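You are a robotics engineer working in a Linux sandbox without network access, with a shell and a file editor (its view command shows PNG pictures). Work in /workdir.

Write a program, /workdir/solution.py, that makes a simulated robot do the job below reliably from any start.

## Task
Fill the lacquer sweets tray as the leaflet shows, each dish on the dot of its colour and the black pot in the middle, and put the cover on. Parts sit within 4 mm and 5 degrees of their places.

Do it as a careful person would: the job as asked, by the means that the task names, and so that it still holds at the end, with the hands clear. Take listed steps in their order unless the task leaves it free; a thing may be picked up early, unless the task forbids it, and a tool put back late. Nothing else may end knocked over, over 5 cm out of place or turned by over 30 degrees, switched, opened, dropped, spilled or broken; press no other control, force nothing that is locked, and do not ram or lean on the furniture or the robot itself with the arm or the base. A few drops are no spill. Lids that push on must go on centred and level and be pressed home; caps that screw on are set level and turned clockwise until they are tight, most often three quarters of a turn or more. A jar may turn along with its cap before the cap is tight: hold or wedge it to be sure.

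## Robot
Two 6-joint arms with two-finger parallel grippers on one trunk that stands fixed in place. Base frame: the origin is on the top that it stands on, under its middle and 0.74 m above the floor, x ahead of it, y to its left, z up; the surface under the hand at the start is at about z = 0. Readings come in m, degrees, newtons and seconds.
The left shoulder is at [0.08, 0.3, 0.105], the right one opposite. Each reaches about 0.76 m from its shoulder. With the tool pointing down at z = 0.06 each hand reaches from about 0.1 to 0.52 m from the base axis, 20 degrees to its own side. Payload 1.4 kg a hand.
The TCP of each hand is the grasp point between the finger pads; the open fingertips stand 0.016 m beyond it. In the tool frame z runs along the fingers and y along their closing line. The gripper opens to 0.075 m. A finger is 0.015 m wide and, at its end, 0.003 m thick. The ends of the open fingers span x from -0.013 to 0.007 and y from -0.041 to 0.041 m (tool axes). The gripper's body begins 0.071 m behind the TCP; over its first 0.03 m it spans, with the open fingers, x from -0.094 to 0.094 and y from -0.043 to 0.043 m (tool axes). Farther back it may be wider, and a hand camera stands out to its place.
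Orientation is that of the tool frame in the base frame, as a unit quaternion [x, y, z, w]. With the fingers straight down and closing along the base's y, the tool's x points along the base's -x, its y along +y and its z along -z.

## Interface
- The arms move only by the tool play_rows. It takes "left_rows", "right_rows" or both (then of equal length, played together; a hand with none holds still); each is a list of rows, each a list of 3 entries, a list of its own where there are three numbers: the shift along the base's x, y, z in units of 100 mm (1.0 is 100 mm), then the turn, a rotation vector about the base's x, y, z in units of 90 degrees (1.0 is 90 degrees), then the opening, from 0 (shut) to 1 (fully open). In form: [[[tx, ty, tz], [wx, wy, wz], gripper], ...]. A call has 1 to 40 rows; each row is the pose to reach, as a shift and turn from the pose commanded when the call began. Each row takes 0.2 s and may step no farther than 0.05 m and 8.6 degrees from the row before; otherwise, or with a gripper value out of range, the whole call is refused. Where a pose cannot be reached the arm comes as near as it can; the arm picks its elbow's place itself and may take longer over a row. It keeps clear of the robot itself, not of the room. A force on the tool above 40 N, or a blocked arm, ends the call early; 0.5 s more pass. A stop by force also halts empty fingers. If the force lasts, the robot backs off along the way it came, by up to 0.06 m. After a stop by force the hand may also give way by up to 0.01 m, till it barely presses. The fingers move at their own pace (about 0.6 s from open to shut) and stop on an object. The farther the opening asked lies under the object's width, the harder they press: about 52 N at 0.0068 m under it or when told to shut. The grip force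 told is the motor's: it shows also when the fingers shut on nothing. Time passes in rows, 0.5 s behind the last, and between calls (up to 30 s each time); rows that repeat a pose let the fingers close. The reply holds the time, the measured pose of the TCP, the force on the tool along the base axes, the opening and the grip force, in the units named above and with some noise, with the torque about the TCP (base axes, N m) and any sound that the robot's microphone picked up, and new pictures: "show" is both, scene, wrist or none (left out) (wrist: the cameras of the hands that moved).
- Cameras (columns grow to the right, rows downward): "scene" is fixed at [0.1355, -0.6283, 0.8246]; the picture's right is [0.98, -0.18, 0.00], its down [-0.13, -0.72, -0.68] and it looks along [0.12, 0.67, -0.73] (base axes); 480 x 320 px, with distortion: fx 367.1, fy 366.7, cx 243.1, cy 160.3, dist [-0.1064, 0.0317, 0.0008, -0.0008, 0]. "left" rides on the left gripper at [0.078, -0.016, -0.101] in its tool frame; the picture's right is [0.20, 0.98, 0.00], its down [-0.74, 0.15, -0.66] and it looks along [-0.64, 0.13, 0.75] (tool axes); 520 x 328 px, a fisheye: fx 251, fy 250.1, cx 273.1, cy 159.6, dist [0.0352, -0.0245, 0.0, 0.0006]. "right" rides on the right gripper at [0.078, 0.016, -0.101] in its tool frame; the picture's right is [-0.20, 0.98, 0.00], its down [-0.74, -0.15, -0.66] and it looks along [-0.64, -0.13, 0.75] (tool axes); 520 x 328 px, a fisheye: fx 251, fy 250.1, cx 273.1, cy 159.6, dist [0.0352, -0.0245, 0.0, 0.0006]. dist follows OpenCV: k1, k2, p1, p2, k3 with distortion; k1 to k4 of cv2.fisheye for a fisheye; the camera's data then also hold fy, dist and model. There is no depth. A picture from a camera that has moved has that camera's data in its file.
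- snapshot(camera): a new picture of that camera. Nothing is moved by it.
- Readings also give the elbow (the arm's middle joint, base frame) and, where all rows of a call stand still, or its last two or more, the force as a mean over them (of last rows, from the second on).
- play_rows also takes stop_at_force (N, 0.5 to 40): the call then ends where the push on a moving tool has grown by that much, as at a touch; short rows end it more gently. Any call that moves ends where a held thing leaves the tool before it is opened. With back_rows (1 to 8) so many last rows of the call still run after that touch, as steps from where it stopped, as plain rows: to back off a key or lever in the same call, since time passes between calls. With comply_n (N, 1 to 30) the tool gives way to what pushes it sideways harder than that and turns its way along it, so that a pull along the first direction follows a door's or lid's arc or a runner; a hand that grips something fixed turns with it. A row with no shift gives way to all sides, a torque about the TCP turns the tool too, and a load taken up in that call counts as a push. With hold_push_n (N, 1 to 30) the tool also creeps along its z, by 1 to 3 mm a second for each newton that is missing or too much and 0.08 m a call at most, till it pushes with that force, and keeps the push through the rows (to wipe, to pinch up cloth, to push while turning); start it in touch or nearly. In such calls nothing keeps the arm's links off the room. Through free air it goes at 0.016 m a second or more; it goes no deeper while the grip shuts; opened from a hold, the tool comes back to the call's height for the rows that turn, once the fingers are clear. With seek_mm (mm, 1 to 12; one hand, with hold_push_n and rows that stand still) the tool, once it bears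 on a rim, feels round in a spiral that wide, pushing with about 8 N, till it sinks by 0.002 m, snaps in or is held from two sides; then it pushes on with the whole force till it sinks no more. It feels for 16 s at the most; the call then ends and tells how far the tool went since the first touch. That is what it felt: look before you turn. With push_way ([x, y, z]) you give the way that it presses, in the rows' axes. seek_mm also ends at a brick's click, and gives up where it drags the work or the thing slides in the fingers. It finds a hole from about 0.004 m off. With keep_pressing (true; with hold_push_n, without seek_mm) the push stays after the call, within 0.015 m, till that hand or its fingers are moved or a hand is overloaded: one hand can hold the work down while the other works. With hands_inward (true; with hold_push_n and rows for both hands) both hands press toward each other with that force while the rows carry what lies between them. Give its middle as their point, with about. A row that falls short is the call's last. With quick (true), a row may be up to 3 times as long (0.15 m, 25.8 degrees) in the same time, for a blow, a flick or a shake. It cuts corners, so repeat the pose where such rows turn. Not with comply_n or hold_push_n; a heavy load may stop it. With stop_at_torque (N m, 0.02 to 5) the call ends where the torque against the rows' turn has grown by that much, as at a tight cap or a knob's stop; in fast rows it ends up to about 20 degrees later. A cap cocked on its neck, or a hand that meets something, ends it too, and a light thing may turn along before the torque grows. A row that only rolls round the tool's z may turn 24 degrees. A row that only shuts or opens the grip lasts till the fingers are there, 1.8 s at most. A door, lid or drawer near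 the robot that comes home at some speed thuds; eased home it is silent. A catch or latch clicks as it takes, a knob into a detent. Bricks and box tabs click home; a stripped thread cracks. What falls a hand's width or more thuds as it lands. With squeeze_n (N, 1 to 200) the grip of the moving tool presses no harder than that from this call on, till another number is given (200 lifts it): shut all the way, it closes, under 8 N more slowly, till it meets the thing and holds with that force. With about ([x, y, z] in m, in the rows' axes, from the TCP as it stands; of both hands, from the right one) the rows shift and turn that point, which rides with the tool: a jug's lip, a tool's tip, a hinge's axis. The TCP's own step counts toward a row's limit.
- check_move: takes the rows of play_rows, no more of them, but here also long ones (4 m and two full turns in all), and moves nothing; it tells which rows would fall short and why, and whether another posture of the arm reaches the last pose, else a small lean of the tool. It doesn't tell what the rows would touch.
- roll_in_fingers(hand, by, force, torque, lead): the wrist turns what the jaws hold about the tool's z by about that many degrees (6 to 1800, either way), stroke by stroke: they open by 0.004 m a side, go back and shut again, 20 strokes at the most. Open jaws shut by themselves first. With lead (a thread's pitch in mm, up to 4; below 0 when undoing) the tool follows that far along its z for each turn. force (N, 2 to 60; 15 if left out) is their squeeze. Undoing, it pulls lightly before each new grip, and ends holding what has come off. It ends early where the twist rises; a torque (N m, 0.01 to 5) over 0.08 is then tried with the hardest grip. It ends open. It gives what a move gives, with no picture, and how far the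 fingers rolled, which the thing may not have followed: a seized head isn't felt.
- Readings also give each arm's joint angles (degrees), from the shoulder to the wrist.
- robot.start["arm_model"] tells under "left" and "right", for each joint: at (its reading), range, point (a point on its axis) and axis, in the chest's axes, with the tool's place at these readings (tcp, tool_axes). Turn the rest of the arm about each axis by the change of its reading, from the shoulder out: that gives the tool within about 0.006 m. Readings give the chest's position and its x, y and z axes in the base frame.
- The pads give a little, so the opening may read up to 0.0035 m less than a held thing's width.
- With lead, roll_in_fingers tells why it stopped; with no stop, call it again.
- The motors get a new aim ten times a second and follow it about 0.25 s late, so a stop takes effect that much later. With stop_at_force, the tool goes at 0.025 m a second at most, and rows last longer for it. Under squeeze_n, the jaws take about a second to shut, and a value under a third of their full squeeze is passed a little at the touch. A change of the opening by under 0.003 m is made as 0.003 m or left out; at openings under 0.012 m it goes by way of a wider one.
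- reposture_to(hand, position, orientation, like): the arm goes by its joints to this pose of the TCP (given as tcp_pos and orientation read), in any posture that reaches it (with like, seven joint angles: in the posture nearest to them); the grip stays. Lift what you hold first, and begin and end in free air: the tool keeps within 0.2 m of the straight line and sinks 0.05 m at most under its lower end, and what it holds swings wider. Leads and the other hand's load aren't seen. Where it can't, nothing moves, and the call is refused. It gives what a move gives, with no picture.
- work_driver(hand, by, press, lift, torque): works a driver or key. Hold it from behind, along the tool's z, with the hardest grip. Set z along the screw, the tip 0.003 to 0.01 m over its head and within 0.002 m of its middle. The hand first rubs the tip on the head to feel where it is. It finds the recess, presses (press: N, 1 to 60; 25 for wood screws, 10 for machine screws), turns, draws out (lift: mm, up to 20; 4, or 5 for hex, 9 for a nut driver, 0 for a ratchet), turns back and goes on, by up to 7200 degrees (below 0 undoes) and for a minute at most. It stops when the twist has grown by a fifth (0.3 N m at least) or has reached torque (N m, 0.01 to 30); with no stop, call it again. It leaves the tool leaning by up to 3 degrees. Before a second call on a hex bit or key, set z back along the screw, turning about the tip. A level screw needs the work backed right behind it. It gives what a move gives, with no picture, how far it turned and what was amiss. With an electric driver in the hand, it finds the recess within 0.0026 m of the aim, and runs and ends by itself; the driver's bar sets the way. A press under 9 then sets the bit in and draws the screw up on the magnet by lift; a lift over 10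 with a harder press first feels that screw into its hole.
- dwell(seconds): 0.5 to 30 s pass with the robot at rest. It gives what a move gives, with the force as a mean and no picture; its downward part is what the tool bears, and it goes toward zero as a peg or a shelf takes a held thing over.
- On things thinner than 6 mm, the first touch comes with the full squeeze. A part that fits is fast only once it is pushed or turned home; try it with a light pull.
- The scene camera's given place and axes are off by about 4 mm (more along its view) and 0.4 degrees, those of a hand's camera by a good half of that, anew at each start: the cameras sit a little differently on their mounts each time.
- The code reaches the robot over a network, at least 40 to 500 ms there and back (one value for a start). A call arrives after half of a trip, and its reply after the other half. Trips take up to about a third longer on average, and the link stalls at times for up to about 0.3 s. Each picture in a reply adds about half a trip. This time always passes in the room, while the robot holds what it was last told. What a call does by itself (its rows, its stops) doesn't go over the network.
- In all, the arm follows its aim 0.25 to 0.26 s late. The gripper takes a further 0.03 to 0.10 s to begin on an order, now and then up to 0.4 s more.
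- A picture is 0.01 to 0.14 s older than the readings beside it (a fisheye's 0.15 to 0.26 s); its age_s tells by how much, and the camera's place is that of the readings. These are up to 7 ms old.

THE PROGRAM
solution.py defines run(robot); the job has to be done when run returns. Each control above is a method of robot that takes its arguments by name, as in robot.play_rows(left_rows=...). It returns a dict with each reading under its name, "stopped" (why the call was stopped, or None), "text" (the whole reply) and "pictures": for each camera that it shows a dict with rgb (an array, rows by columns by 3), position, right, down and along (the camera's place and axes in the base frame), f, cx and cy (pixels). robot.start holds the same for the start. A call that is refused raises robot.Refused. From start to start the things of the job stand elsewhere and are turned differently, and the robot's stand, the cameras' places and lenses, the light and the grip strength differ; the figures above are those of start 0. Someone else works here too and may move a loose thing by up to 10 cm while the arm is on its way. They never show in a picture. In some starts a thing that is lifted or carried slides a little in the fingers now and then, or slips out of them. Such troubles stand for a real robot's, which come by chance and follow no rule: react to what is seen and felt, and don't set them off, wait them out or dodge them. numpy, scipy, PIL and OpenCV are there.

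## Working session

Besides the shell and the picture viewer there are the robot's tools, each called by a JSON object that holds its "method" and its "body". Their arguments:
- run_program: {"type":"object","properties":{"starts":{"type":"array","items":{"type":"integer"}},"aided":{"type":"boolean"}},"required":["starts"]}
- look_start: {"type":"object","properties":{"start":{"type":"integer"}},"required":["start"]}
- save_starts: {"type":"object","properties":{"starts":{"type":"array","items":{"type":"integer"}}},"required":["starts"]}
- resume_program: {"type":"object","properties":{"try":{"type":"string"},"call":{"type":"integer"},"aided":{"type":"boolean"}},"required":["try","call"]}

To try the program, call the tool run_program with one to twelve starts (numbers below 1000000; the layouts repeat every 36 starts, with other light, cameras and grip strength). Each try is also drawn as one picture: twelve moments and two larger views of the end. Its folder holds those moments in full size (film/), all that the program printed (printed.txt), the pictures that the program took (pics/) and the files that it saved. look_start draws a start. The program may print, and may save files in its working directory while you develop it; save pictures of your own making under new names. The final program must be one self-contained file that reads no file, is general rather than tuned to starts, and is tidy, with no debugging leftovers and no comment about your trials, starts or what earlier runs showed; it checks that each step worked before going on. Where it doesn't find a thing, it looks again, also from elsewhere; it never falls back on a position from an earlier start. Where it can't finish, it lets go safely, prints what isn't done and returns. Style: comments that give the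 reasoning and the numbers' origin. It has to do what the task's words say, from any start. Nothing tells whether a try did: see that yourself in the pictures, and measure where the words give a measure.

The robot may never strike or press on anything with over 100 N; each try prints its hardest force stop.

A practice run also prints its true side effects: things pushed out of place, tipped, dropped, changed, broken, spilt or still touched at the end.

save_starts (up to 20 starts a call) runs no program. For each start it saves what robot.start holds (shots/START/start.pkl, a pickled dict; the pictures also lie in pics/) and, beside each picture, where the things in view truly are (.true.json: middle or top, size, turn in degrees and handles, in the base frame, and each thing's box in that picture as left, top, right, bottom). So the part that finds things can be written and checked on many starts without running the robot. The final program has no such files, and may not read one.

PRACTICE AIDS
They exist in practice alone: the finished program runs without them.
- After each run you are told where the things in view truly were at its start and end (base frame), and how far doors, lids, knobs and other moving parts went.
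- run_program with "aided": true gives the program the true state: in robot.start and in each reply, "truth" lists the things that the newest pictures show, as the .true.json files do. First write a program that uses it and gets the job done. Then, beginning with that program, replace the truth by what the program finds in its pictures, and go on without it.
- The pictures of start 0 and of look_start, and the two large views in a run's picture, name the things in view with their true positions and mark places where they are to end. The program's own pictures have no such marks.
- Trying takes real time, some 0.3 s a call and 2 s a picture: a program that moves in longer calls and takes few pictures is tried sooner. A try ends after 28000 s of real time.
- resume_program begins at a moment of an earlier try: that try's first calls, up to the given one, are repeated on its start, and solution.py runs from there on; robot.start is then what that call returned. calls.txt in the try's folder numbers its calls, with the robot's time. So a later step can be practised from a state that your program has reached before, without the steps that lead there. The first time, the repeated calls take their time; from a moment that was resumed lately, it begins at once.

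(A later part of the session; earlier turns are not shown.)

```bash
cd /workdir && cat parts/10_geom.py parts/15_kin.py parts/20_shapes.py
```

```text
import itertools

import cv2
import numpy as np
from scipy.spatial import ConvexHull
from scipy.spatial.transform import Rotation

# ---------------------------------------------------------------- geometry
# Poses are 4 x 4 matrices; lengths are in metres and angles in radians.

DEG = np.pi / 180
UP = np.array([0.0, 0.0, 1.0])


def rot_x(a):
    c, s = np.cos(a), np.sin(a)
    return np.array([[1, 0, 0, 0], [0, c, -s, 0], [0, s, c, 0], [0, 0, 0, 1.0]])


def rot_y(a):
    c, s = np.cos(a), np.sin(a)
    return np.array([[c, 0, s, 0], [0, 1, 0, 0], [-s, 0, c, 0], [0, 0, 0, 1.0]])


def rot_z(a):
    c, s = np.cos(a), np.sin(a)
    return np.array([[c, -s, 0, 0], [s, c, 0, 0], [0, 0, 1, 0], [0, 0, 0, 1.0]])


def shift(x=0.0, y=0.0, z=0.0):
    return np.array([[1, 0, 0, x], [0, 1, 0, y], [0, 0, 1, z], [0, 0, 0, 1.0]])


def inv(T):
    out = np.eye(4)
    out[:3, :3] = T[:3, :3].T
    out[:3, 3] = -T[:3, :3].T @ T[:3, 3]
    return out


def to_pose(v):
    """Pose (or stack of poses) from [rotation vector, shift]."""
    v = np.asarray(v, float)
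    T = np.zeros(v.shape[:-1] + (4, 4))
    T[..., :3, :3] = Rotation.from_rotvec(v[..., :3]).as_matrix()
    T[..., :3, 3], T[..., 3, 3] = v[..., 3:], 1
    return T


def to_vector(T):
    return np.concatenate([Rotation.from_matrix(T[..., :3, :3]).as_rotvec(), T[..., :3, 3]], -1)


def apply(T, points):
    return points @ np.swapaxes(T[..., :3, :3], -1, -2) + T[..., None, :3, 3]


def unit(v):
    return v / (np.linalg.norm(v, axis=-1, keepdims=True) + 1e-12)


def wrap(a, period=2 * np.pi):
    return (a + period / 2) % period - period / 2


def yaw_of(T):
    return np.arctan2(T[1, 0] - T[0, 1], T[0, 0] + T[1, 1])


def tilt_of(T):
    return np.arccos(np.clip(T[2, 2], -1, 1))


def levelled(T, z=0.0):
    return shift(T[0, 3], T[1, 3], z) @ rot_z(yaw_of(T))


def spread(tilt, yaw, xy, z):
    """Standard deviations of a pose, given in degrees and millimetres."""
    return np.array([tilt * DEG, tilt * DEG, yaw * DEG, xy / 1000, xy / 1000, z / 1000])


def hexagon(apothem):
    a = np.arange(6) * 60 * DEG
    return np.c_[np.cos(a), np.sin(a)] * apothem / np.cos(30 * DEG)


def at_height(outline, z):
    return np.c_[outline, np.full(len(outline), z)]


class Solid:
    """A convex solid, for sight lines and clearances."""

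    def __init__(self, corners):
        self.corners = np.array(corners, float)
        planes = ConvexHull(self.corners).equations
        self.planes = planes[np.unique(planes.round(5) + 0.0, axis=0, return_index=True)[1]]

    def distance(self, points):
        """Distance from the solid, negative inside; too small near corners, which is safe."""
        return (points @ self.planes[:, :3].T + self.planes[:, 3]).max(-1)

    def hides(self, eye, points, margin):
        """Which sight lines from the eye to the points pass through the solid."""
        a = self.planes[:, :3] @ eye + self.planes[:, 3] - margin
        b = points @ self.planes[:, :3].T + self.planes[:, 3] - margin
        t = a / np.where(np.abs(a - b) < 1e-12, 1e-12, a - b)
        enters = np.where((a > 0) & (b <= 0), t, 0).max(-1)
        leaves = np.where((a <= 0) & (b > 0), t, 1).min(-1)
        return (enters < leaves) & ~((a > 0) & (b > 0)).any(-1)


def prism(outline, bottom, top):
    return Solid(np.vstack([at_height(outline, bottom), at_height(outline, top)]))


def box(x, y, z):
    return Solid(list(itertools.product(x, y, z)))


# ---------------------------------------------------------------- the arms
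# Link lengths are those of robot.start["arm_model"]. Joints here: base yaw, shoulder, elbow,
# wrist pitch, wrist side-swing and roll, the last two being zero with the tool in the arm's plane.

HANDS = ("left", "right")
SIDE = {"left": 1, "right": -1}
UPPER, FOREARM, WRIST, HAND, CRANK, SHOULDER = 0.264, 0.2522, 0.0739, 0.1664, 0.0439, 0.020
ELBOW_BEND = 13.76 * DEG
DOWN = rot_y(np.pi)  # the tool pointing down, with its camera toward -x
# The joints' ranges less a margin for corrections; the elbow also stays short of straight.
LOWEST = np.array([-135, -80, 24, -86, -80, -116]) * DEG
HIGHEST = np.array([135, 112, 168, 87, 80, 116]) * DEG


def foot(hand):
    return np.array([0.06, 0.3 * SIDE[hand], 0.105])


def links(hand, q):
    """Frames at the shoulder, the elbow, the wrist's pitch joint, its cross point and the TCP."""
    shoulder = shift(*foot(hand)) @ rot_z(q[0]) @ shift(SHOULDER)
    elbow = shoulder @ rot_y(q[1]) @ shift(z=UPPER)
    wrist = elbow @ rot_y(q[2] - ELBOW_BEND) @ shift(z=FOREARM)
    cross = wrist @ rot_y(q[3] + ELBOW_BEND) @ shift(z=WRIST)
    return shoulder, elbow, wrist, cross, cross @ rot_x(q[4]) @ rot_z(q[5]) @ shift(CRANK, 0, HAND)


def forward(hand, q):
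    return links(hand, q)[-1]


def joints(hand, T):
    """Elbow-up joint angles for tool poses; beyond the arm's length they leave it straight."""
    x, y, z = np.moveaxis(T[..., :3, 3] - T[..., :3, :3] @ [CRANK, 0, HAND] - foot(hand), -1, 0)
    yaw = np.arctan2(y, x)
    c, s = np.cos(yaw)[..., None], np.sin(yaw)[..., None]
    outward, sideways = c * T[..., 0, :3] + s * T[..., 1, :3], c * T[..., 1, :3] - s * T[..., 0, :3]
    pitch = np.arctan2(outward[..., 2], T[..., 2, 2]) % (2 * np.pi)
    r, z = np.hypot(x, y) - SHOULDER - WRIST * np.sin(pitch), z - WRIST * np.cos(pitch)
    bend = np.arccos(np.clip((r * r + z * z - UPPER ** 2 - FOREARM ** 2) / (2 * UPPER * FOREARM), -1, 1))
    shoulder = np.arctan2(r, z) - np.arctan2(FOREARM * np.sin(bend), UPPER + FOREARM * np.cos(bend))
    elbow = bend + ELBOW_BEND
    swing, roll = -np.arcsin(np.clip(sideways[..., 2], -1, 1)), np.arctan2(sideways[..., 0], sideways[..., 1])
    return np.stack([yaw, shoulder, elbow, pitch - shoulder - elbow, swing, roll], -1)


def read_pose(reply, hand):
    T = shift(*reply[hand + "_tcp_pos"])
    T[:3, :3] = Rotation.from_quat(reply[hand + "_orientation"]).as_matrix()
    return T


def to_polar(hand, T):
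    """A tool pose as bearing and distance from the arm's foot, height, twist about the vertical
    (counted from the bearing) and two angles of tilt. Straight lines in these keep a load level."""
    x, y = T[:2, 3] - foot(hand)[:2]
    bearing, twist = np.arctan2(y, x), yaw_of(T @ DOWN)
    return np.r_[bearing, np.hypot(x, y), T[2, 3], wrap(twist - bearing), to_vector(rot_z(-twist) @ T @ DOWN)[:2]]


def from_polar(hand, bearing, distance, z, twist=0.0, tilt_x=0.0, tilt_y=0.0):
    place = shift(*foot(hand)[:2], z) @ rot_z(bearing) @ shift(distance) @ rot_z(twist)
    return place @ to_pose([tilt_x, tilt_y, 0, 0, 0, 0]) @ DOWN


# ---------------------------------------------------------------- the parts
# Every part's frame lies in the middle of its underside. A hexagon has corners on its x axis,
# and a dish has its long side toward +y. Sizes are measured from close views of the parts.

DOTS = ["red", "yellow", "green", "orange", "blue", "white"]  # anticlockwise from the tray's +y
STEPS = ["yellow", "red", "orange", "green", "white", "blue", "pot", "cover"]  # the leaflet's order
FLOOR = 0.0075       # top of the tray's plate; the dishes, the pot and the cover all stand on it
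RIM_TOP = 0.0233
DOT_CIRCLE = 0.0582  # from the tray's middle to a dot, which is also the middle of its dish
DISH_TOP, POT_TOP, COVER_TOP, KNOB_TOP = 0.036, 0.056, 0.064, 0.090

COLOURS = DOTS + ["black", "table", "gold", "any", "none", "light"]


def dish_outline(inset=0.0):
    """94 x 57 mm, with sides at 60 degrees."""
    y, slope = 0.0285 - inset, np.tan(30 * DEG)
    middle = 0.047 - 0.0285 * slope - inset / np.cos(30 * DEG)
    return np.array([[middle + y * slope, y], [-middle - y * slope, y],
                     [-middle + y * slope, -y], [middle - y * slope, -y]])


def sides(outline):
    """Ends and outward normal of each side of an anticlockwise outline."""
    for a, b in zip(outline, np.roll(outline, -1, 0)):
        yield a, b, unit(np.array([b[1] - a[1], a[0] - b[0], 0.0]))


def along(a, b, step, trim=0.0):
    length = np.linalg.norm(b - a)
    count = max(1, int(round((length - 2 * trim) / step)))
    t = (trim + (np.arange(count) + 0.5) / count * (length - 2 * trim)) / length
    return a + t[:, None] * (b - a)


class Samples:
    """Points on a part's surface, each with the colour that belongs there. A point shows only
    where its `front` faces the eye and its `back`, if it has one, faces away."""

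    def __init__(self):
        self.columns = {}

    def add(self, points, colour, weight=1.0, front=UP, back=(0, 0, 0), way=UP, side=UP):
        n = len(points)
        new = dict(point=points, colour=np.full(n, COLOURS.index(colour)), weight=np.full(n, weight))
        for name, vector in dict(front=front, back=back, way=way, side=side).items():
            new[name] = np.broadcast_to(np.array(vector, float), (n, 3))
        for name, values in new.items():
            self.columns[name] = np.concatenate([self.columns.get(name, values[:0]), values])

    def __getitem__(self, name):
        return self.columns[name]

    def facing(self, eye):
        """Cosine between each front and its sight line; zero where the point does not show."""
        sight = unit(eye[..., None, :] - self["point"])
        shows = (sight * self["back"]).sum(-1) <= 0
        return np.maximum((sight * self["front"]).sum(-1), 0) * shows


class Shape:
    """What a part looks like. Patches (colours on it) and the halo (table around it) find it
    roughly; edges, each with a known colour on one side, then place it to a fraction of a pixel."""

    def __init__(self, outline, height, turns, step):
        self.outline, self.height, self.turns, self.step = outline, height, turns, step
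        self.radius = np.linalg.norm(outline, axis=1).max()
        self.solids = [prism(outline, 0, height)]  # what must not be hit
        self.screens = list(self.solids)           # what cannot be seen through
        self.masks = list(self.solids)             # what lies in front of everything else when it is held
        self.twins = [np.eye(4)]                   # poses in which it looks nearly the same
        self.patches, self.halo, self.edges = Samples(), Samples(), Samples()

    def line(self, a, b, colour, side, **kind):
        self.edges.add(along(a, b, self.step, 0.002), colour, way=unit(b - a), side=side, **kind)

    def border(self, outline, z, colour, inward, weight=1.0):
        """Edges all round an outline, with the colour inside or outside of it."""
        for a, b, normal in sides(outline):
            self.line(np.r_[a, z], np.r_[b, z], colour, -normal if inward else normal, weight=weight)

    def band(self, outline, z, colour, weight=1.0):
        for a, b, _ in sides(outline):
            self.patches.add(along(np.r_[a, z], np.r_[b, z], 3 * self.step), colour, weight)

    def walls(self, top, colour, levels=(0.3, 0.7), foot=0.5):
        """Upright walls on the outline. Their feet lie in shadow and so count less. Black lacquer
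        mirrors whatever is near, so its edges can have any colour."""
        faces = list(sides(self.outline))
        outer, rim = ("any", "any") if colour == "black" else (colour, "light")
        for i, (a, b, normal) in enumerate(faces):
            a0, b0, a1, b1 = np.r_[a, 0], np.r_[b, 0], np.r_[a, top], np.r_[b, top]
            way, before, after = unit(b0 - a0), faces[i - 1][2], faces[(i + 1) % len(faces)][2]
            self.line(a1, b1, outer, -normal, back=normal)
            self.line(a1, b1, rim, -normal, front=normal, back=-UP, weight=0.5)
            self.line(a0, b0, outer, UP, front=normal, back=-UP, weight=foot)
            self.line(a0, a1, outer, way, front=normal, back=before, weight=0.7)
            self.line(b0, b1, outer, -way, front=normal, back=after, weight=0.7)
            for level in levels:
                points = along(a0, b0, 3 * self.step) + level * top * UP
                self.patches.add(points, colour, front=normal)
            for start, end, other in ((a1, b1, UP), (a0, b0, -UP), (a0, a1, before)):
                points = along(start, end, 3 * self.step) + 0.0045 * unit(normal + other)
                self.halo.add(points, colour, front=normal, back=other)
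                self.halo.add(points, colour, front=other, back=normal)

    def underside(self, colour):
        """What shows only of a part that has fallen over."""
        edge = "any" if colour == "black" else colour
        for a, b, normal in sides(self.outline):
            self.line(np.r_[a, self.height], np.r_[b, self.height], edge, -UP, front=normal, back=UP)
            self.line(np.r_[a, 0], np.r_[b, 0], edge, -normal, front=-UP, back=normal)


def ring_solids(section):
    """A hexagonal ring as six solids, from its section's (apothem, height) corners."""
    return [Solid([(*corner * apothem, z) for corner in (a, b) for apothem, z in section])
            for a, b, _ in sides(hexagon(1.0))]


def dish_shape(colour):
    shape = Shape(dish_outline(), DISH_TOP, 1, 0.003)
    # It is a triangle with one corner cut off, so a third of a turn nearly matches.
    shape.twins = [shift(y=0.001) @ rot_z(a * DEG) @ shift(y=-0.001) for a in (0, 120, 240)]
    shape.walls(DISH_TOP, colour)
    shape.underside(colour)
    shape.border(dish_outline(0.0028), DISH_TOP, colour, inward=False)  # the rim's inner edge
    shape.band(dish_outline(0.0014), DISH_TOP, colour)
    shape.band(dish_outline(0.012), DISH_TOP, "none")  # sweets: anything but table or dish
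    return shape


def pot_shape():
    shape = Shape(hexagon(0.025), POT_TOP, 6, 0.002)
    shape.walls(POT_TOP, "black", levels=(0.2, 0.5, 0.8))
    shape.underside("black")
    shape.band(hexagon(0.012), POT_TOP, "red", 2.0)  # the melon seeds
    return shape


def cover_shape():
    shape = Shape(hexagon(0.0985), COVER_TOP, 6, 0.006)
    shape.walls(COVER_TOP, "red", foot=0.3)
    shape.border(hexagon(0.080), COVER_TOP, "red", inward=False)  # the window
    shape.band(hexagon(0.090), COVER_TOP, "red", 2.0)
    shape.patches.add(at_height(hexagon(0.005), KNOB_TOP), "gold", 2.0)
    for a, b, _ in sides(hexagon(0.060)):
        shape.halo.add(along(np.r_[a, COVER_TOP], np.r_[b, COVER_TOP], 0.02), "red")
    knob = prism(hexagon(0.013), COVER_TOP, KNOB_TOP)
    shape.solids.append(knob)
    shape.masks = [knob] + ring_solids(list(itertools.product((0.080, 0.0985), (COVER_TOP - 0.003, COVER_TOP))))
    shape.screens = shape.masks + ring_solids(list(itertools.product((0.093, 0.0985), (0, COVER_TOP))))
    return shape


def tray_shape(filled=()):
    """The tray; for the rough search its dishes, if it has any yet, count as a part of it."""
    shape = Shape(hexagon(0.1028), FLOOR, 1, 0.005)
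    shape.solids.append(prism(hexagon(0.0922), FLOOR, RIM_TOP))
    shape.screens = ring_solids(list(itertools.product((0.0892, 0.0908), (FLOOR, RIM_TOP - 0.001))))
    shape.twins = [rot_z(k * 60 * DEG) for k in range(6)]
    skyline = FLOOR + DISH_TOP if filled else RIM_TOP
    for a, b, normal in sides(shape.outline):
        shape.line(np.r_[a, FLOOR], np.r_[b, FLOOR], "red", -normal, back=normal, weight=1.5)
        shape.line(np.r_[a, 0], np.r_[b, 0], "red", UP, front=normal)
        for z, back in ((skyline, normal), (0, -normal)):
            shape.halo.add(along(np.r_[a, z], np.r_[b, z], 0.015) + 0.006 * normal, "red", back=back)
        ledge = along(np.r_[0.95 * a, FLOOR], np.r_[0.95 * b, FLOOR], 0.015)
        shape.patches.add(ledge, "red", 0.7, back=-normal - 0.3 * UP)
    # The rim has a gold cap shaped like a steep roof: two eaves and a ridge.
    for a, b, normal in sides(hexagon(1.0)):
        for sign, apothem in ((-1, 0.0880), (1, 0.0923)):
            roof, other = (unit(s * normal + 0.45 * UP) for s in (sign, -sign))
            uphill = UP - 0.45 * sign * normal
            eave = 0.0184 - 0.0006 * sign
            shape.line(np.r_[apothem * a, eave], np.r_[apothem * b, eave], "gold", uphill,
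                       front=roof, weight=0.6)
            shape.line(np.r_[0.0904 * a, RIM_TOP], np.r_[0.0904 * b, RIM_TOP], "gold", -uphill,
                       front=roof, back=other, weight=0.7)
    angles = np.arange(20) * 18 * DEG
    ring = np.c_[np.cos(angles), np.sin(angles), 0 * angles]
    for colour in DOTS:
        place = seat(colour)
        centre = place[:3, 3] + 0.0008 * UP
        if colour in filled:
            for a, b, _ in sides(dish_outline(0.0014)):
                shape.patches.add(apply(place, along(np.r_[a, DISH_TOP], np.r_[b, DISH_TOP], 0.012)), colour)
            continue
        shape.patches.add(centre + 0.006 * ring[::4], colour, 2.0)
        shape.patches.add(centre + 0.021 * ring[::2], "red", 0.5)
        if colour != "red":  # the red dot hardly stands out from the lacquer
            shape.edges.add(centre + 0.0135 * ring, "red", way=np.cross(UP, ring), side=ring)
    return shape


def leaflet_shape():
    """An A3 card leaning back by 27 degrees, with its foot along x and its face toward -y."""
    shape = Shape(np.array([(-0.21, 0), (0.21, 0), (0.21, 0.193), (-0.21, 0.193)]), 0.265, 1, 0.02)
    top = np.array([0, 0.134, 0.265])
    shape.solids = shape.screens = [Solid([*at_height(shape.outline, 0), top + [0.21, 0, 0], top - [0.21, 0, 0]])]
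    face, corner = unit(np.cross([1, 0, 0], top)), np.array([0.21, 0, 0])
    for level in (0.03, 0.25, 0.5, 0.75, 0.97):
        shape.patches.add(along(-corner, corner, 0.02) + level * top, "white", 2.0 if level < 0.1 else 1.0, face)
    shape.halo.add(along(-corner, corner, 0.02) - [0, 0.012, 0], "white")
    for sign in (-1, 1):
        shape.halo.add(along(0 * top, 0.5 * top, 0.02) + sign * 1.07 * corner, "white")
    return shape


def seat(name):
    """Where a part belongs, in the tray's frame."""
    if name in DOTS:
        return rot_z(DOTS.index(name) * 60 * DEG) @ shift(0, DOT_CIRCLE, FLOOR)
    return shift(z=FLOOR)


SHAPES = {colour: dish_shape(colour) for colour in DOTS}
SHAPES.update(pot=pot_shape(), cover=cover_shape(), tray=tray_shape(), leaflet=leaflet_shape())
```

```bash
cd /workdir && cat shim.py drop.py show.sh; cat dev.py cases.py; cat t60.py
```

```text
# ======== development shim
import pickle, time, traceback
NAME={'lacquer sweets tray':'tray','melon seed pot':'pot','lacquer cover':'cover','leaflet':'leaflet',**{c+' sweets dish':c for c in DOTS}}
def _f(v):return '['+' '.join('%5.1f'%x for x in v)+']'
def _md(T):v=to_vector(T);return _f(v[:3]/DEG)+_f(v[3:]*1e3)
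class Rec:
    def __init__(s,robot):s.r=robot;s.start=robot.start;s.Refused=robot.Refused;s.log=[('start',{},robot.start)];s.truth={};s.t=0;s.note(robot.start)
    def note(s,r):
        for t in r.get('truth') or []:
            if t['name'] in NAME:s.truth[NAME[t['name']]]=t
        s.t=r.get('t',s.t);s.last=r
    def __getattr__(s,n):
        def call(**k):
            r=getattr(s.r,n)(**k);s.log.append((n,k,r));s.note(r);return r
        return call
REC=None;VERB=True
import builtins
DIAG=[];BRIEF=[]
def say(*a):
    DIAG.append(' '.join(['%3d %5.0f'%(len(REC.log)-1,REC.t),*map(str,a)]))
def print(*a):say('!!',*a);BRIEF.append(' '.join(map(str,a))[-1500 if 'Traceback' in str(a) else 0:][:1500 if 'Traceback' in str(a) else 70])
def _tp(n):
    t=REC.truth.get(n);return None if t is None else shift(t['centre'][0],t['centre'][1],t['foot_top_z'][0])@rot_z(t['yaw']*DEG)
def _wrap(cls,name,before=None,after=None):
    f=getattr(cls,name)
    def g(s,*a,**k):
        if before:before(s,*a,**k)
        r=f(s,*a,**k)
        if after:after(s,r,*a,**k)
        return r
    setattr(cls,name,g)
def _fit(f):return 'NONE' if f is None else 'sup %.2f amt %3.0f match %.2f'%(f.support,f.amount,f.match)
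def _true(n):
    if n in REC.truth and 'tray' in REC.truth:
        T=inv(_tp('tray')@seat(n))@_tp(n);return 'TRUE '+_md(T@nearest_turn(n,T,np.eye(4)))[19:]+' yaw %.0f tilt %s'%(yaw_of(T@nearest_turn(n,T,np.eye(4)))/DEG,REC.truth[n]['tilt'])
    return ''
_wrap(Job,'choose',after=lambda s,r,n:say('== pick',n,r[0].hand,'tilt %.0f lean %.0f open %.0f'%(tilt_of(inv(r[1].frame)@r[4]@DOWN)/DEG,gap(r[3],r[4])[1]/DEG,r[2]*1e3),'CORNER'*(r[1] in CORNER_GRIPS),'dev',_f((inv(r[4])@r[3])[1:2,3]*1e3),'at',_f(s.world.pose(n)[:3,3]*1e3),'ptilt %.0f'%(tilt_of(s.world.pose(n))/DEG),'q',_f(joints(r[0].hand,s.world.pose(n)@r[3])/DEG)))
_wrap(Job,'insert',before=lambda s,arm,*a:say('== insert',arm.held))
_wrap(Job,'set_down',before=lambda s,arm,*a:say('== set down',arm.held))
_wrap(Job,'survey',after=lambda s,r,t:say('survey',*['%s%s'%(n,_f(s.world.pose(n)[:2,3]*1e3)) if s.world.pose(n) is not None else n+' MISSING' for n in SHAPES]))
_fih=fit_in_hand
def fit_in_hand(v,n,tool,w,T,fresh):
    r=_fih(v,n,tool,w,T,fresh);say('   in hand'+' FRESH'*fresh,_fit(r)[:16],_md(inv(tool)@r.pose@inv(T)@tool));return r
def _tr(s,r,v,n,e=None):
    say('   glance' if GL else '   track',n,_fit(r),'' if r is None else _md(inv(s.pose(n) if e is None else e)@v.pose@r.pose))
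GL=[]
_wrap(World,'in_seat',after=lambda s,r,v,n,p:say('   in seat',n,_fit(r),'' if r is None else _md(inv(s.pose('tray')@p)@v.pose@r.pose)))
_wrap(World,'glance',before=lambda *a:GL.append(1),after=lambda *a:GL.clear())
_wrap(World,'track',after=_tr)
_wrap(World,'lay',before=lambda s,n,T:n in s.flat and say('   RELAID',n,_md(inv(s.pose(n))@T)))
_wrap(Arm,'would_fall_short',after=lambda s,r,w,o:r and say('   check',s.hand,o,REC.last[s.hand+' hand would fall short'].split('(',1)[1][:130]))
def _pl(s,r,poses,pace=0,pause=0,**o):
    if r or o:say('   play',s.hand,o,'stopped:',r and r[:36],'width %.1f'%(s.width*1e3),'F',_f(REC.last[s.hand+'_ft_force']),_md(inv(poses[-1])@s.tool()) if len(poses) else '')
_wrap(Arm,'play',after=_pl)
def _se(s,r,goal,tol,*a,**k):
    if tol<.002:say('   settled',_md(inv(s.within_reach([goal])[0])@s.tool()),'F',_f(REC.last[s.hand+'_ft_force']))
_wrap(Arm,'settle',after=_se)
LAST=[None]
_wrap(World,'fit',after=lambda s,r,*a,**k:LAST.append(r))
def _pe(s,r,v):
    say('   peer',r,_fit(max(LAST[-7:],key=lambda f:f.support)));del LAST[:]
    if JOB.holder():_co(0,s.pose('tray'),JOB.holder(),'tray',0)
_wrap(World,'peer',after=_pe)
def _co(s,r,arm,n,planned):
    if n=='tray' and arm.held:
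        T=inv(r@seat(arm.held))@arm.tool()@inv(arm.grasp());say('   held vs seat',_md(T@nearest_turn(arm.held,T,np.eye(4))),_true(arm.held))
_wrap(Job,'confirm',after=_co)
_wrap(World,'check_seat',after=lambda s,r,v,n:say('** inspect',n,'seated' if n in s.seated else 'NOT SEATED',_true(n)))
_wrap(World,'find',after=lambda s,r,v,n:SV[0] or say('   find',n,n in s.fallen,_fit(r),'' if r is None else _md(v.pose@r.pose)))
SV=[0,0]
_wrap(World,'take_stock',before=lambda *a:SV.__setitem__(0,1),after=lambda *a:SV.__setitem__(0,0))
class Abort(BaseException):pass
def _lim(s,t):
    SV[1]+=1
    if SV[1]>3:raise Abort('too many surveys')
_wrap(Job,'survey',before=_lim)
def run(robot):
    global REC,JOB
    REC=Rec(robot);t0=time.time()
    try:JOB=Job(REC);JOB.do()
    except (Exception,Abort):print(traceback.format_exc())
    finally:
        print('cpu %.0f real %.0f'%(time.process_time(),time.time()-t0))
        builtins.print('\n'.join(BRIEF[-8:]))
        if not isinstance(robot.start.get('replay'),bool):
            open('diag.txt','w').write('\n'.join(DIAG)+'\n')
            for n,k,r in REC.log:
                r.pop('text',0)
                for p in (r.get('pictures') or {}).values():p.pop('rgb',0)
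            pickle.dump(REC.log,open('log.pkl','wb'))
# ======== practice harness: lets parts fall on purpose
_ins=Job.insert;DONE=set();DR=np.random.default_rng(0)
def _drop(s,arm,turn,first):
    n=arm.held
    if n in DONE or n not in WHO:return _ins(s,arm,turn,first)
    DONE.add(n);DR=np.random.default_rng(int(abs(s.world.pose('tray')[0,3])*1e6)+len(DONE))
    if MODE=='topple':
        spots,_=s.planner.spots(n);g=arm.grasp();ang=DR.choice([60,70,80]);opts=[]
        for R in (rot_x(ang*DEG),rot_x(-ang*DEG),rot_y((ang+25)*DEG),rot_y(-(ang+25)*DEG))[::DR.choice([1,-1])]:
            P=arm.raised(spots@R@g,.012);c=s.planner.crowding(arm,P,.075,n,s.planner.strain(arm,P,5*DEG))+3*np.linalg.norm(P[:,:3,3]-arm.tool()[:3,3],axis=1)
            if np.isfinite(c).any():break
        s.travel(arm,P[c.argmin()]);T=arm.tool()@inv(g);arm.set_opening(.075)
        back=arm.tool()@shift(z=-.05)
    else:
        tray=s.world.pose('tray');goal=shift(z=.07)@tray@seat(n)@rot_z(2*np.pi*turn/SHAPES[n].turns)@arm.grasp()
        s.make_room(arm);s.working=[arm];way=s.planner.way(arm,goal)
        d=np.array([np.linalg.norm(T[:2,3]-tray[:2,3]) for T in way]);want=DR.uniform(.04,.15)
        k=max(2,int(np.argmax(d<want)) if (d<want).any() else len(way));arm.play(way[:k]);T=arm.tool()@inv(arm.grasp());arm.set_opening(.075);back=None
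    s.world.lose(n,T);s.world.fallen.add(n);arm.held=None
    if back is not None:arm.move(back)
    say('## forced drop',n);raise Setback('dropped on purpose')
Job.insert=_drop
_br=Job.bring
def _bring(s,n):
    SV[1]=2
    try:ok=_br(s,n)
    except (Missing,Abort) as e:ok=False;print('##',n,'lost')
    t=REC.truth.get(n);print('##',n,'ok' if ok else 'FAILED',t['tilt'])
    if not ok and s.holder():s.withdraw()
    return True
Job.bring=_bring
_lo=Job.locate
def _loc(s,n):
    miss=s.world.pose(n) is None;_lo(s,n)
    if miss and n in s.world.fallen:t=REC.truth[n];say('## located',n,'tilt %.0f'%(tilt_of(s.world.pose(n))/DEG),_f((s.world.pose(n)@shift(z=SHAPES[n].height/2))[:3,3]*1e3),'TRUE',t['tilt'],_f(np.array(t['centre'])*1e3))
Job.locate=_loc
#!/bin/sh
# brief view of a run's print
grep -v -e glance -e settled -e 'in hand' -e '  track' -e 'held vs' -e 'stopped: None' "$@" | cut -c1-190
import glob,pickle,time,sys
for _f in sorted(glob.glob('/workdir/parts/*.py')): exec(compile(open(_f).read(),_f,'exec'))
from mont import mont
np.set_printoptions(precision=2,suppress=True,linewidth=170,sign=' ',floatmode='fixed')
NAME={'lacquer sweets tray':'tray','melon seed pot':'pot','lacquer cover':'cover','leaflet':'leaflet',**{c+' sweets dish':c for c in DOTS}}
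ST0=pickle.load(open('/workdir/shots/0/start.pkl','rb'))
def tposes(things): return {NAME[t['name']]:shift(t['centre'][0],t['centre'][1],t['foot_top_z'][0])@rot_z(t['yaw']*DEG) for t in things if t['name'] in NAME}
def toolpose(r,h):
    T=shift(*r[h+'_tcp_pos']);T[:3,:3]=Rotation.from_quat(r[h+'_orientation']).as_matrix();return T
def draw(view,items,s=2,gamma=.7):
    im=cv2.resize((255*np.clip(view.rgb[...,::-1]/255,0,1)**gamma).astype(np.uint8),None,fx=s,fy=s,interpolation=cv2.INTER_CUBIC)
    o=cv2.resize(view.open,None,fx=s,fy=s)>.5;im[cv2.Canny(o.astype(np.uint8)*255,1,1)>0]=(255,0,255)
    for sh,T,*c in items:
        e=sh.edges;p=apply(T,e['point']);k=(e.facing(inv(T)[:3,3])>.03)&view.shows(p,[])
        for u in view.project(p[k]): cv2.circle(im,tuple((((u+.5)*s-.5)*16).astype(int)),12,c[0] if c else (255,255,0),-1,cv2.LINE_AA,4)
    return im
def mmdeg(v): return np.r_[v[:3]/DEG,v[3:]*1e3]
def cases(d): return pickle.load(open(glob.glob('/workdir/runs/%03d_start*/cases.pkl'%d)[0] if isinstance(d,int) else '/workdir/runs/%s/cases.pkl'%d,'rb'))
def cview(c):
    v=View(c['pic']);v.pose=c['cam'];v.hand=c['hand']
    for sign in (-1,1): v.open[v.mask(finger(c['width'],sign),inv(c['mount']),4)]=0
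    v.open[v.rays[...,1]>.36]=0
    return v.classify()
def cshow(c,names=('tray',),s=1.5,marks=True):
    v=cview(c);it=[(SHAPES[n],inv(v.pose)@c['poses'][n],(0,255,0)) for n in names if n in c['poses']]+([(SHAPES[c['held']],c['held_seen'])] if c['held'] else [])
    return draw(v,it if marks else [],s)
def cworld(c):
    est=Estimate(ST0);w=World(est)
    for n,T in c['poses'].items():
        if n in c['seated']:w.seated[n]=c['seated'][n]
        elif n in c['flat']:w.lay(n,T)
        else:w.askew[n]=T
    return w
def fs(f):return 'NONE' if f is None else 'sup %.2f amt %3.0f m %.2f'%(f.support,f.amount,f.match)
def bare(c):
    v=View(c['pic']);v.pose=c['cam'];v.hand=c['hand'];v.open[v.rays[...,1]>.36]=0;return v.classify()
def carry(c):
    v=bare(c)
    if c['held']:
        v.carried=[(SHAPES[c['held']],c['held_seen'])]
        for s in SHAPES[c['held']].masks:v.open[v.mask(s,c['held_seen'],2)]=0
    for s in Jaws(c['width']).screens:v.open[v.mask(s,inv(c['mount']),4)]=0
    return v
# cases.py <run dir>...: replay a run with its own solution.py; store per snapshot the program's belief after using the picture
import sys,pickle,numpy as np,io,contextlib,glob,cv2
def load(d):
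    log=pickle.load(open(d+'/log.pkl','rb'));fs={c:sorted(glob.glob(d+'/pics/*_%s.png'%c),key=lambda f:int(f.split('/')[-1].split('_')[0])) for c in ('left','right','scene')}
    for n,k,r in log:
        r.setdefault('text',' '.join(v for a,v in r.items() if 'fall short' in a))
        for c,p in (r.get('pictures') or {}).items():p['rgb']=cv2.imread(fs[c].pop(0))[...,::-1].copy()
    log[0][2]['replay']=True;return log
class Done(BaseException):pass
class Replay:
    class Refused(Exception):pass
    def __init__(s,log,hook):s.log=log;s.i=0;s.start=log[0][2];s.hook=hook
    def __getattr__(s,n):
        def call(**k):
            s.hook(s.i);s.i+=1
            if s.i>=len(s.log) or s.log[s.i][0]!=n:raise Done
            return s.log[s.i][2]
        return call
for d in sys.argv[1:] if __name__=='__main__' else []:
    d,_,lim=d.partition(':');log=load(d)[:int(lim or 9999)];G={};exec(open(d+'/solution.py').read(),G);out={}
    def hook(i):
        if log[i][0]=='snapshot' and log[i][1]['camera']!='scene':
            J=G['JOB'];h=log[i][1]['camera'];arm=J.arms[h=='right'];cam=J.estimate.camera(h,arm.q);w=J.world
            out[i]=dict(hand=h,pic=log[i][2]['pictures'][h],truth=dict(G['REC'].truth),width=arm.width,mount=J.estimate.mounts[h],cam=cam,held=arm.held,held_seen=arm.held_seen,
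                poses={n:w.pose(n) for n in w.known()},seated=dict(w.seated),flat=set(w.flat))
    try:
        with contextlib.redirect_stdout(io.StringIO()):G['run'](Replay(log,hook))
    except Done:pass
    pickle.dump(out,open(d+'/cases.pkl','wb'));print(d,len(out),max(out),len(log))
exec(open('dev.py').read())
R=[]
for d in sys.argv[1:]:
  for i,c in cases(d).items():
    if 'tray' not in c['flat'] or c['held'] or 'cover' in c['seated']:continue
    v=carry(c);w0=cworld(c)
    if np.linalg.norm((inv(v.pose)@w0.pose('tray'))[:3,3])>.36:continue
    ft=w0.track(v,'tray')
    if ft is None:continue
    v.pose=w0.pose('tray')@inv(ft.pose)
    for n in STEPS[:-1]:
        w=cworld(c);pos=n in c['seated'];w.forget(n)
        if not pos and n!=STEPS[len(c['seated'])]:continue
        w.askew[n]=w.pose('tray')@seat(n);s=w.in_sight(v,n)
        if s<.5:continue
        T=inv(v.pose)@w.pose(n);f=w.fit(v,n,T,T,spread(.7,3,3,.8));o=mmdeg(to_vector(inv(T)@f.pose))
        R.append((n,pos,f.support,f.match,f.amount,np.hypot(*o[3:5]),s,d,i))
pickle.dump(R,open('/tmp/seat_%s.pkl'%sys.argv[1],'wb'))
```

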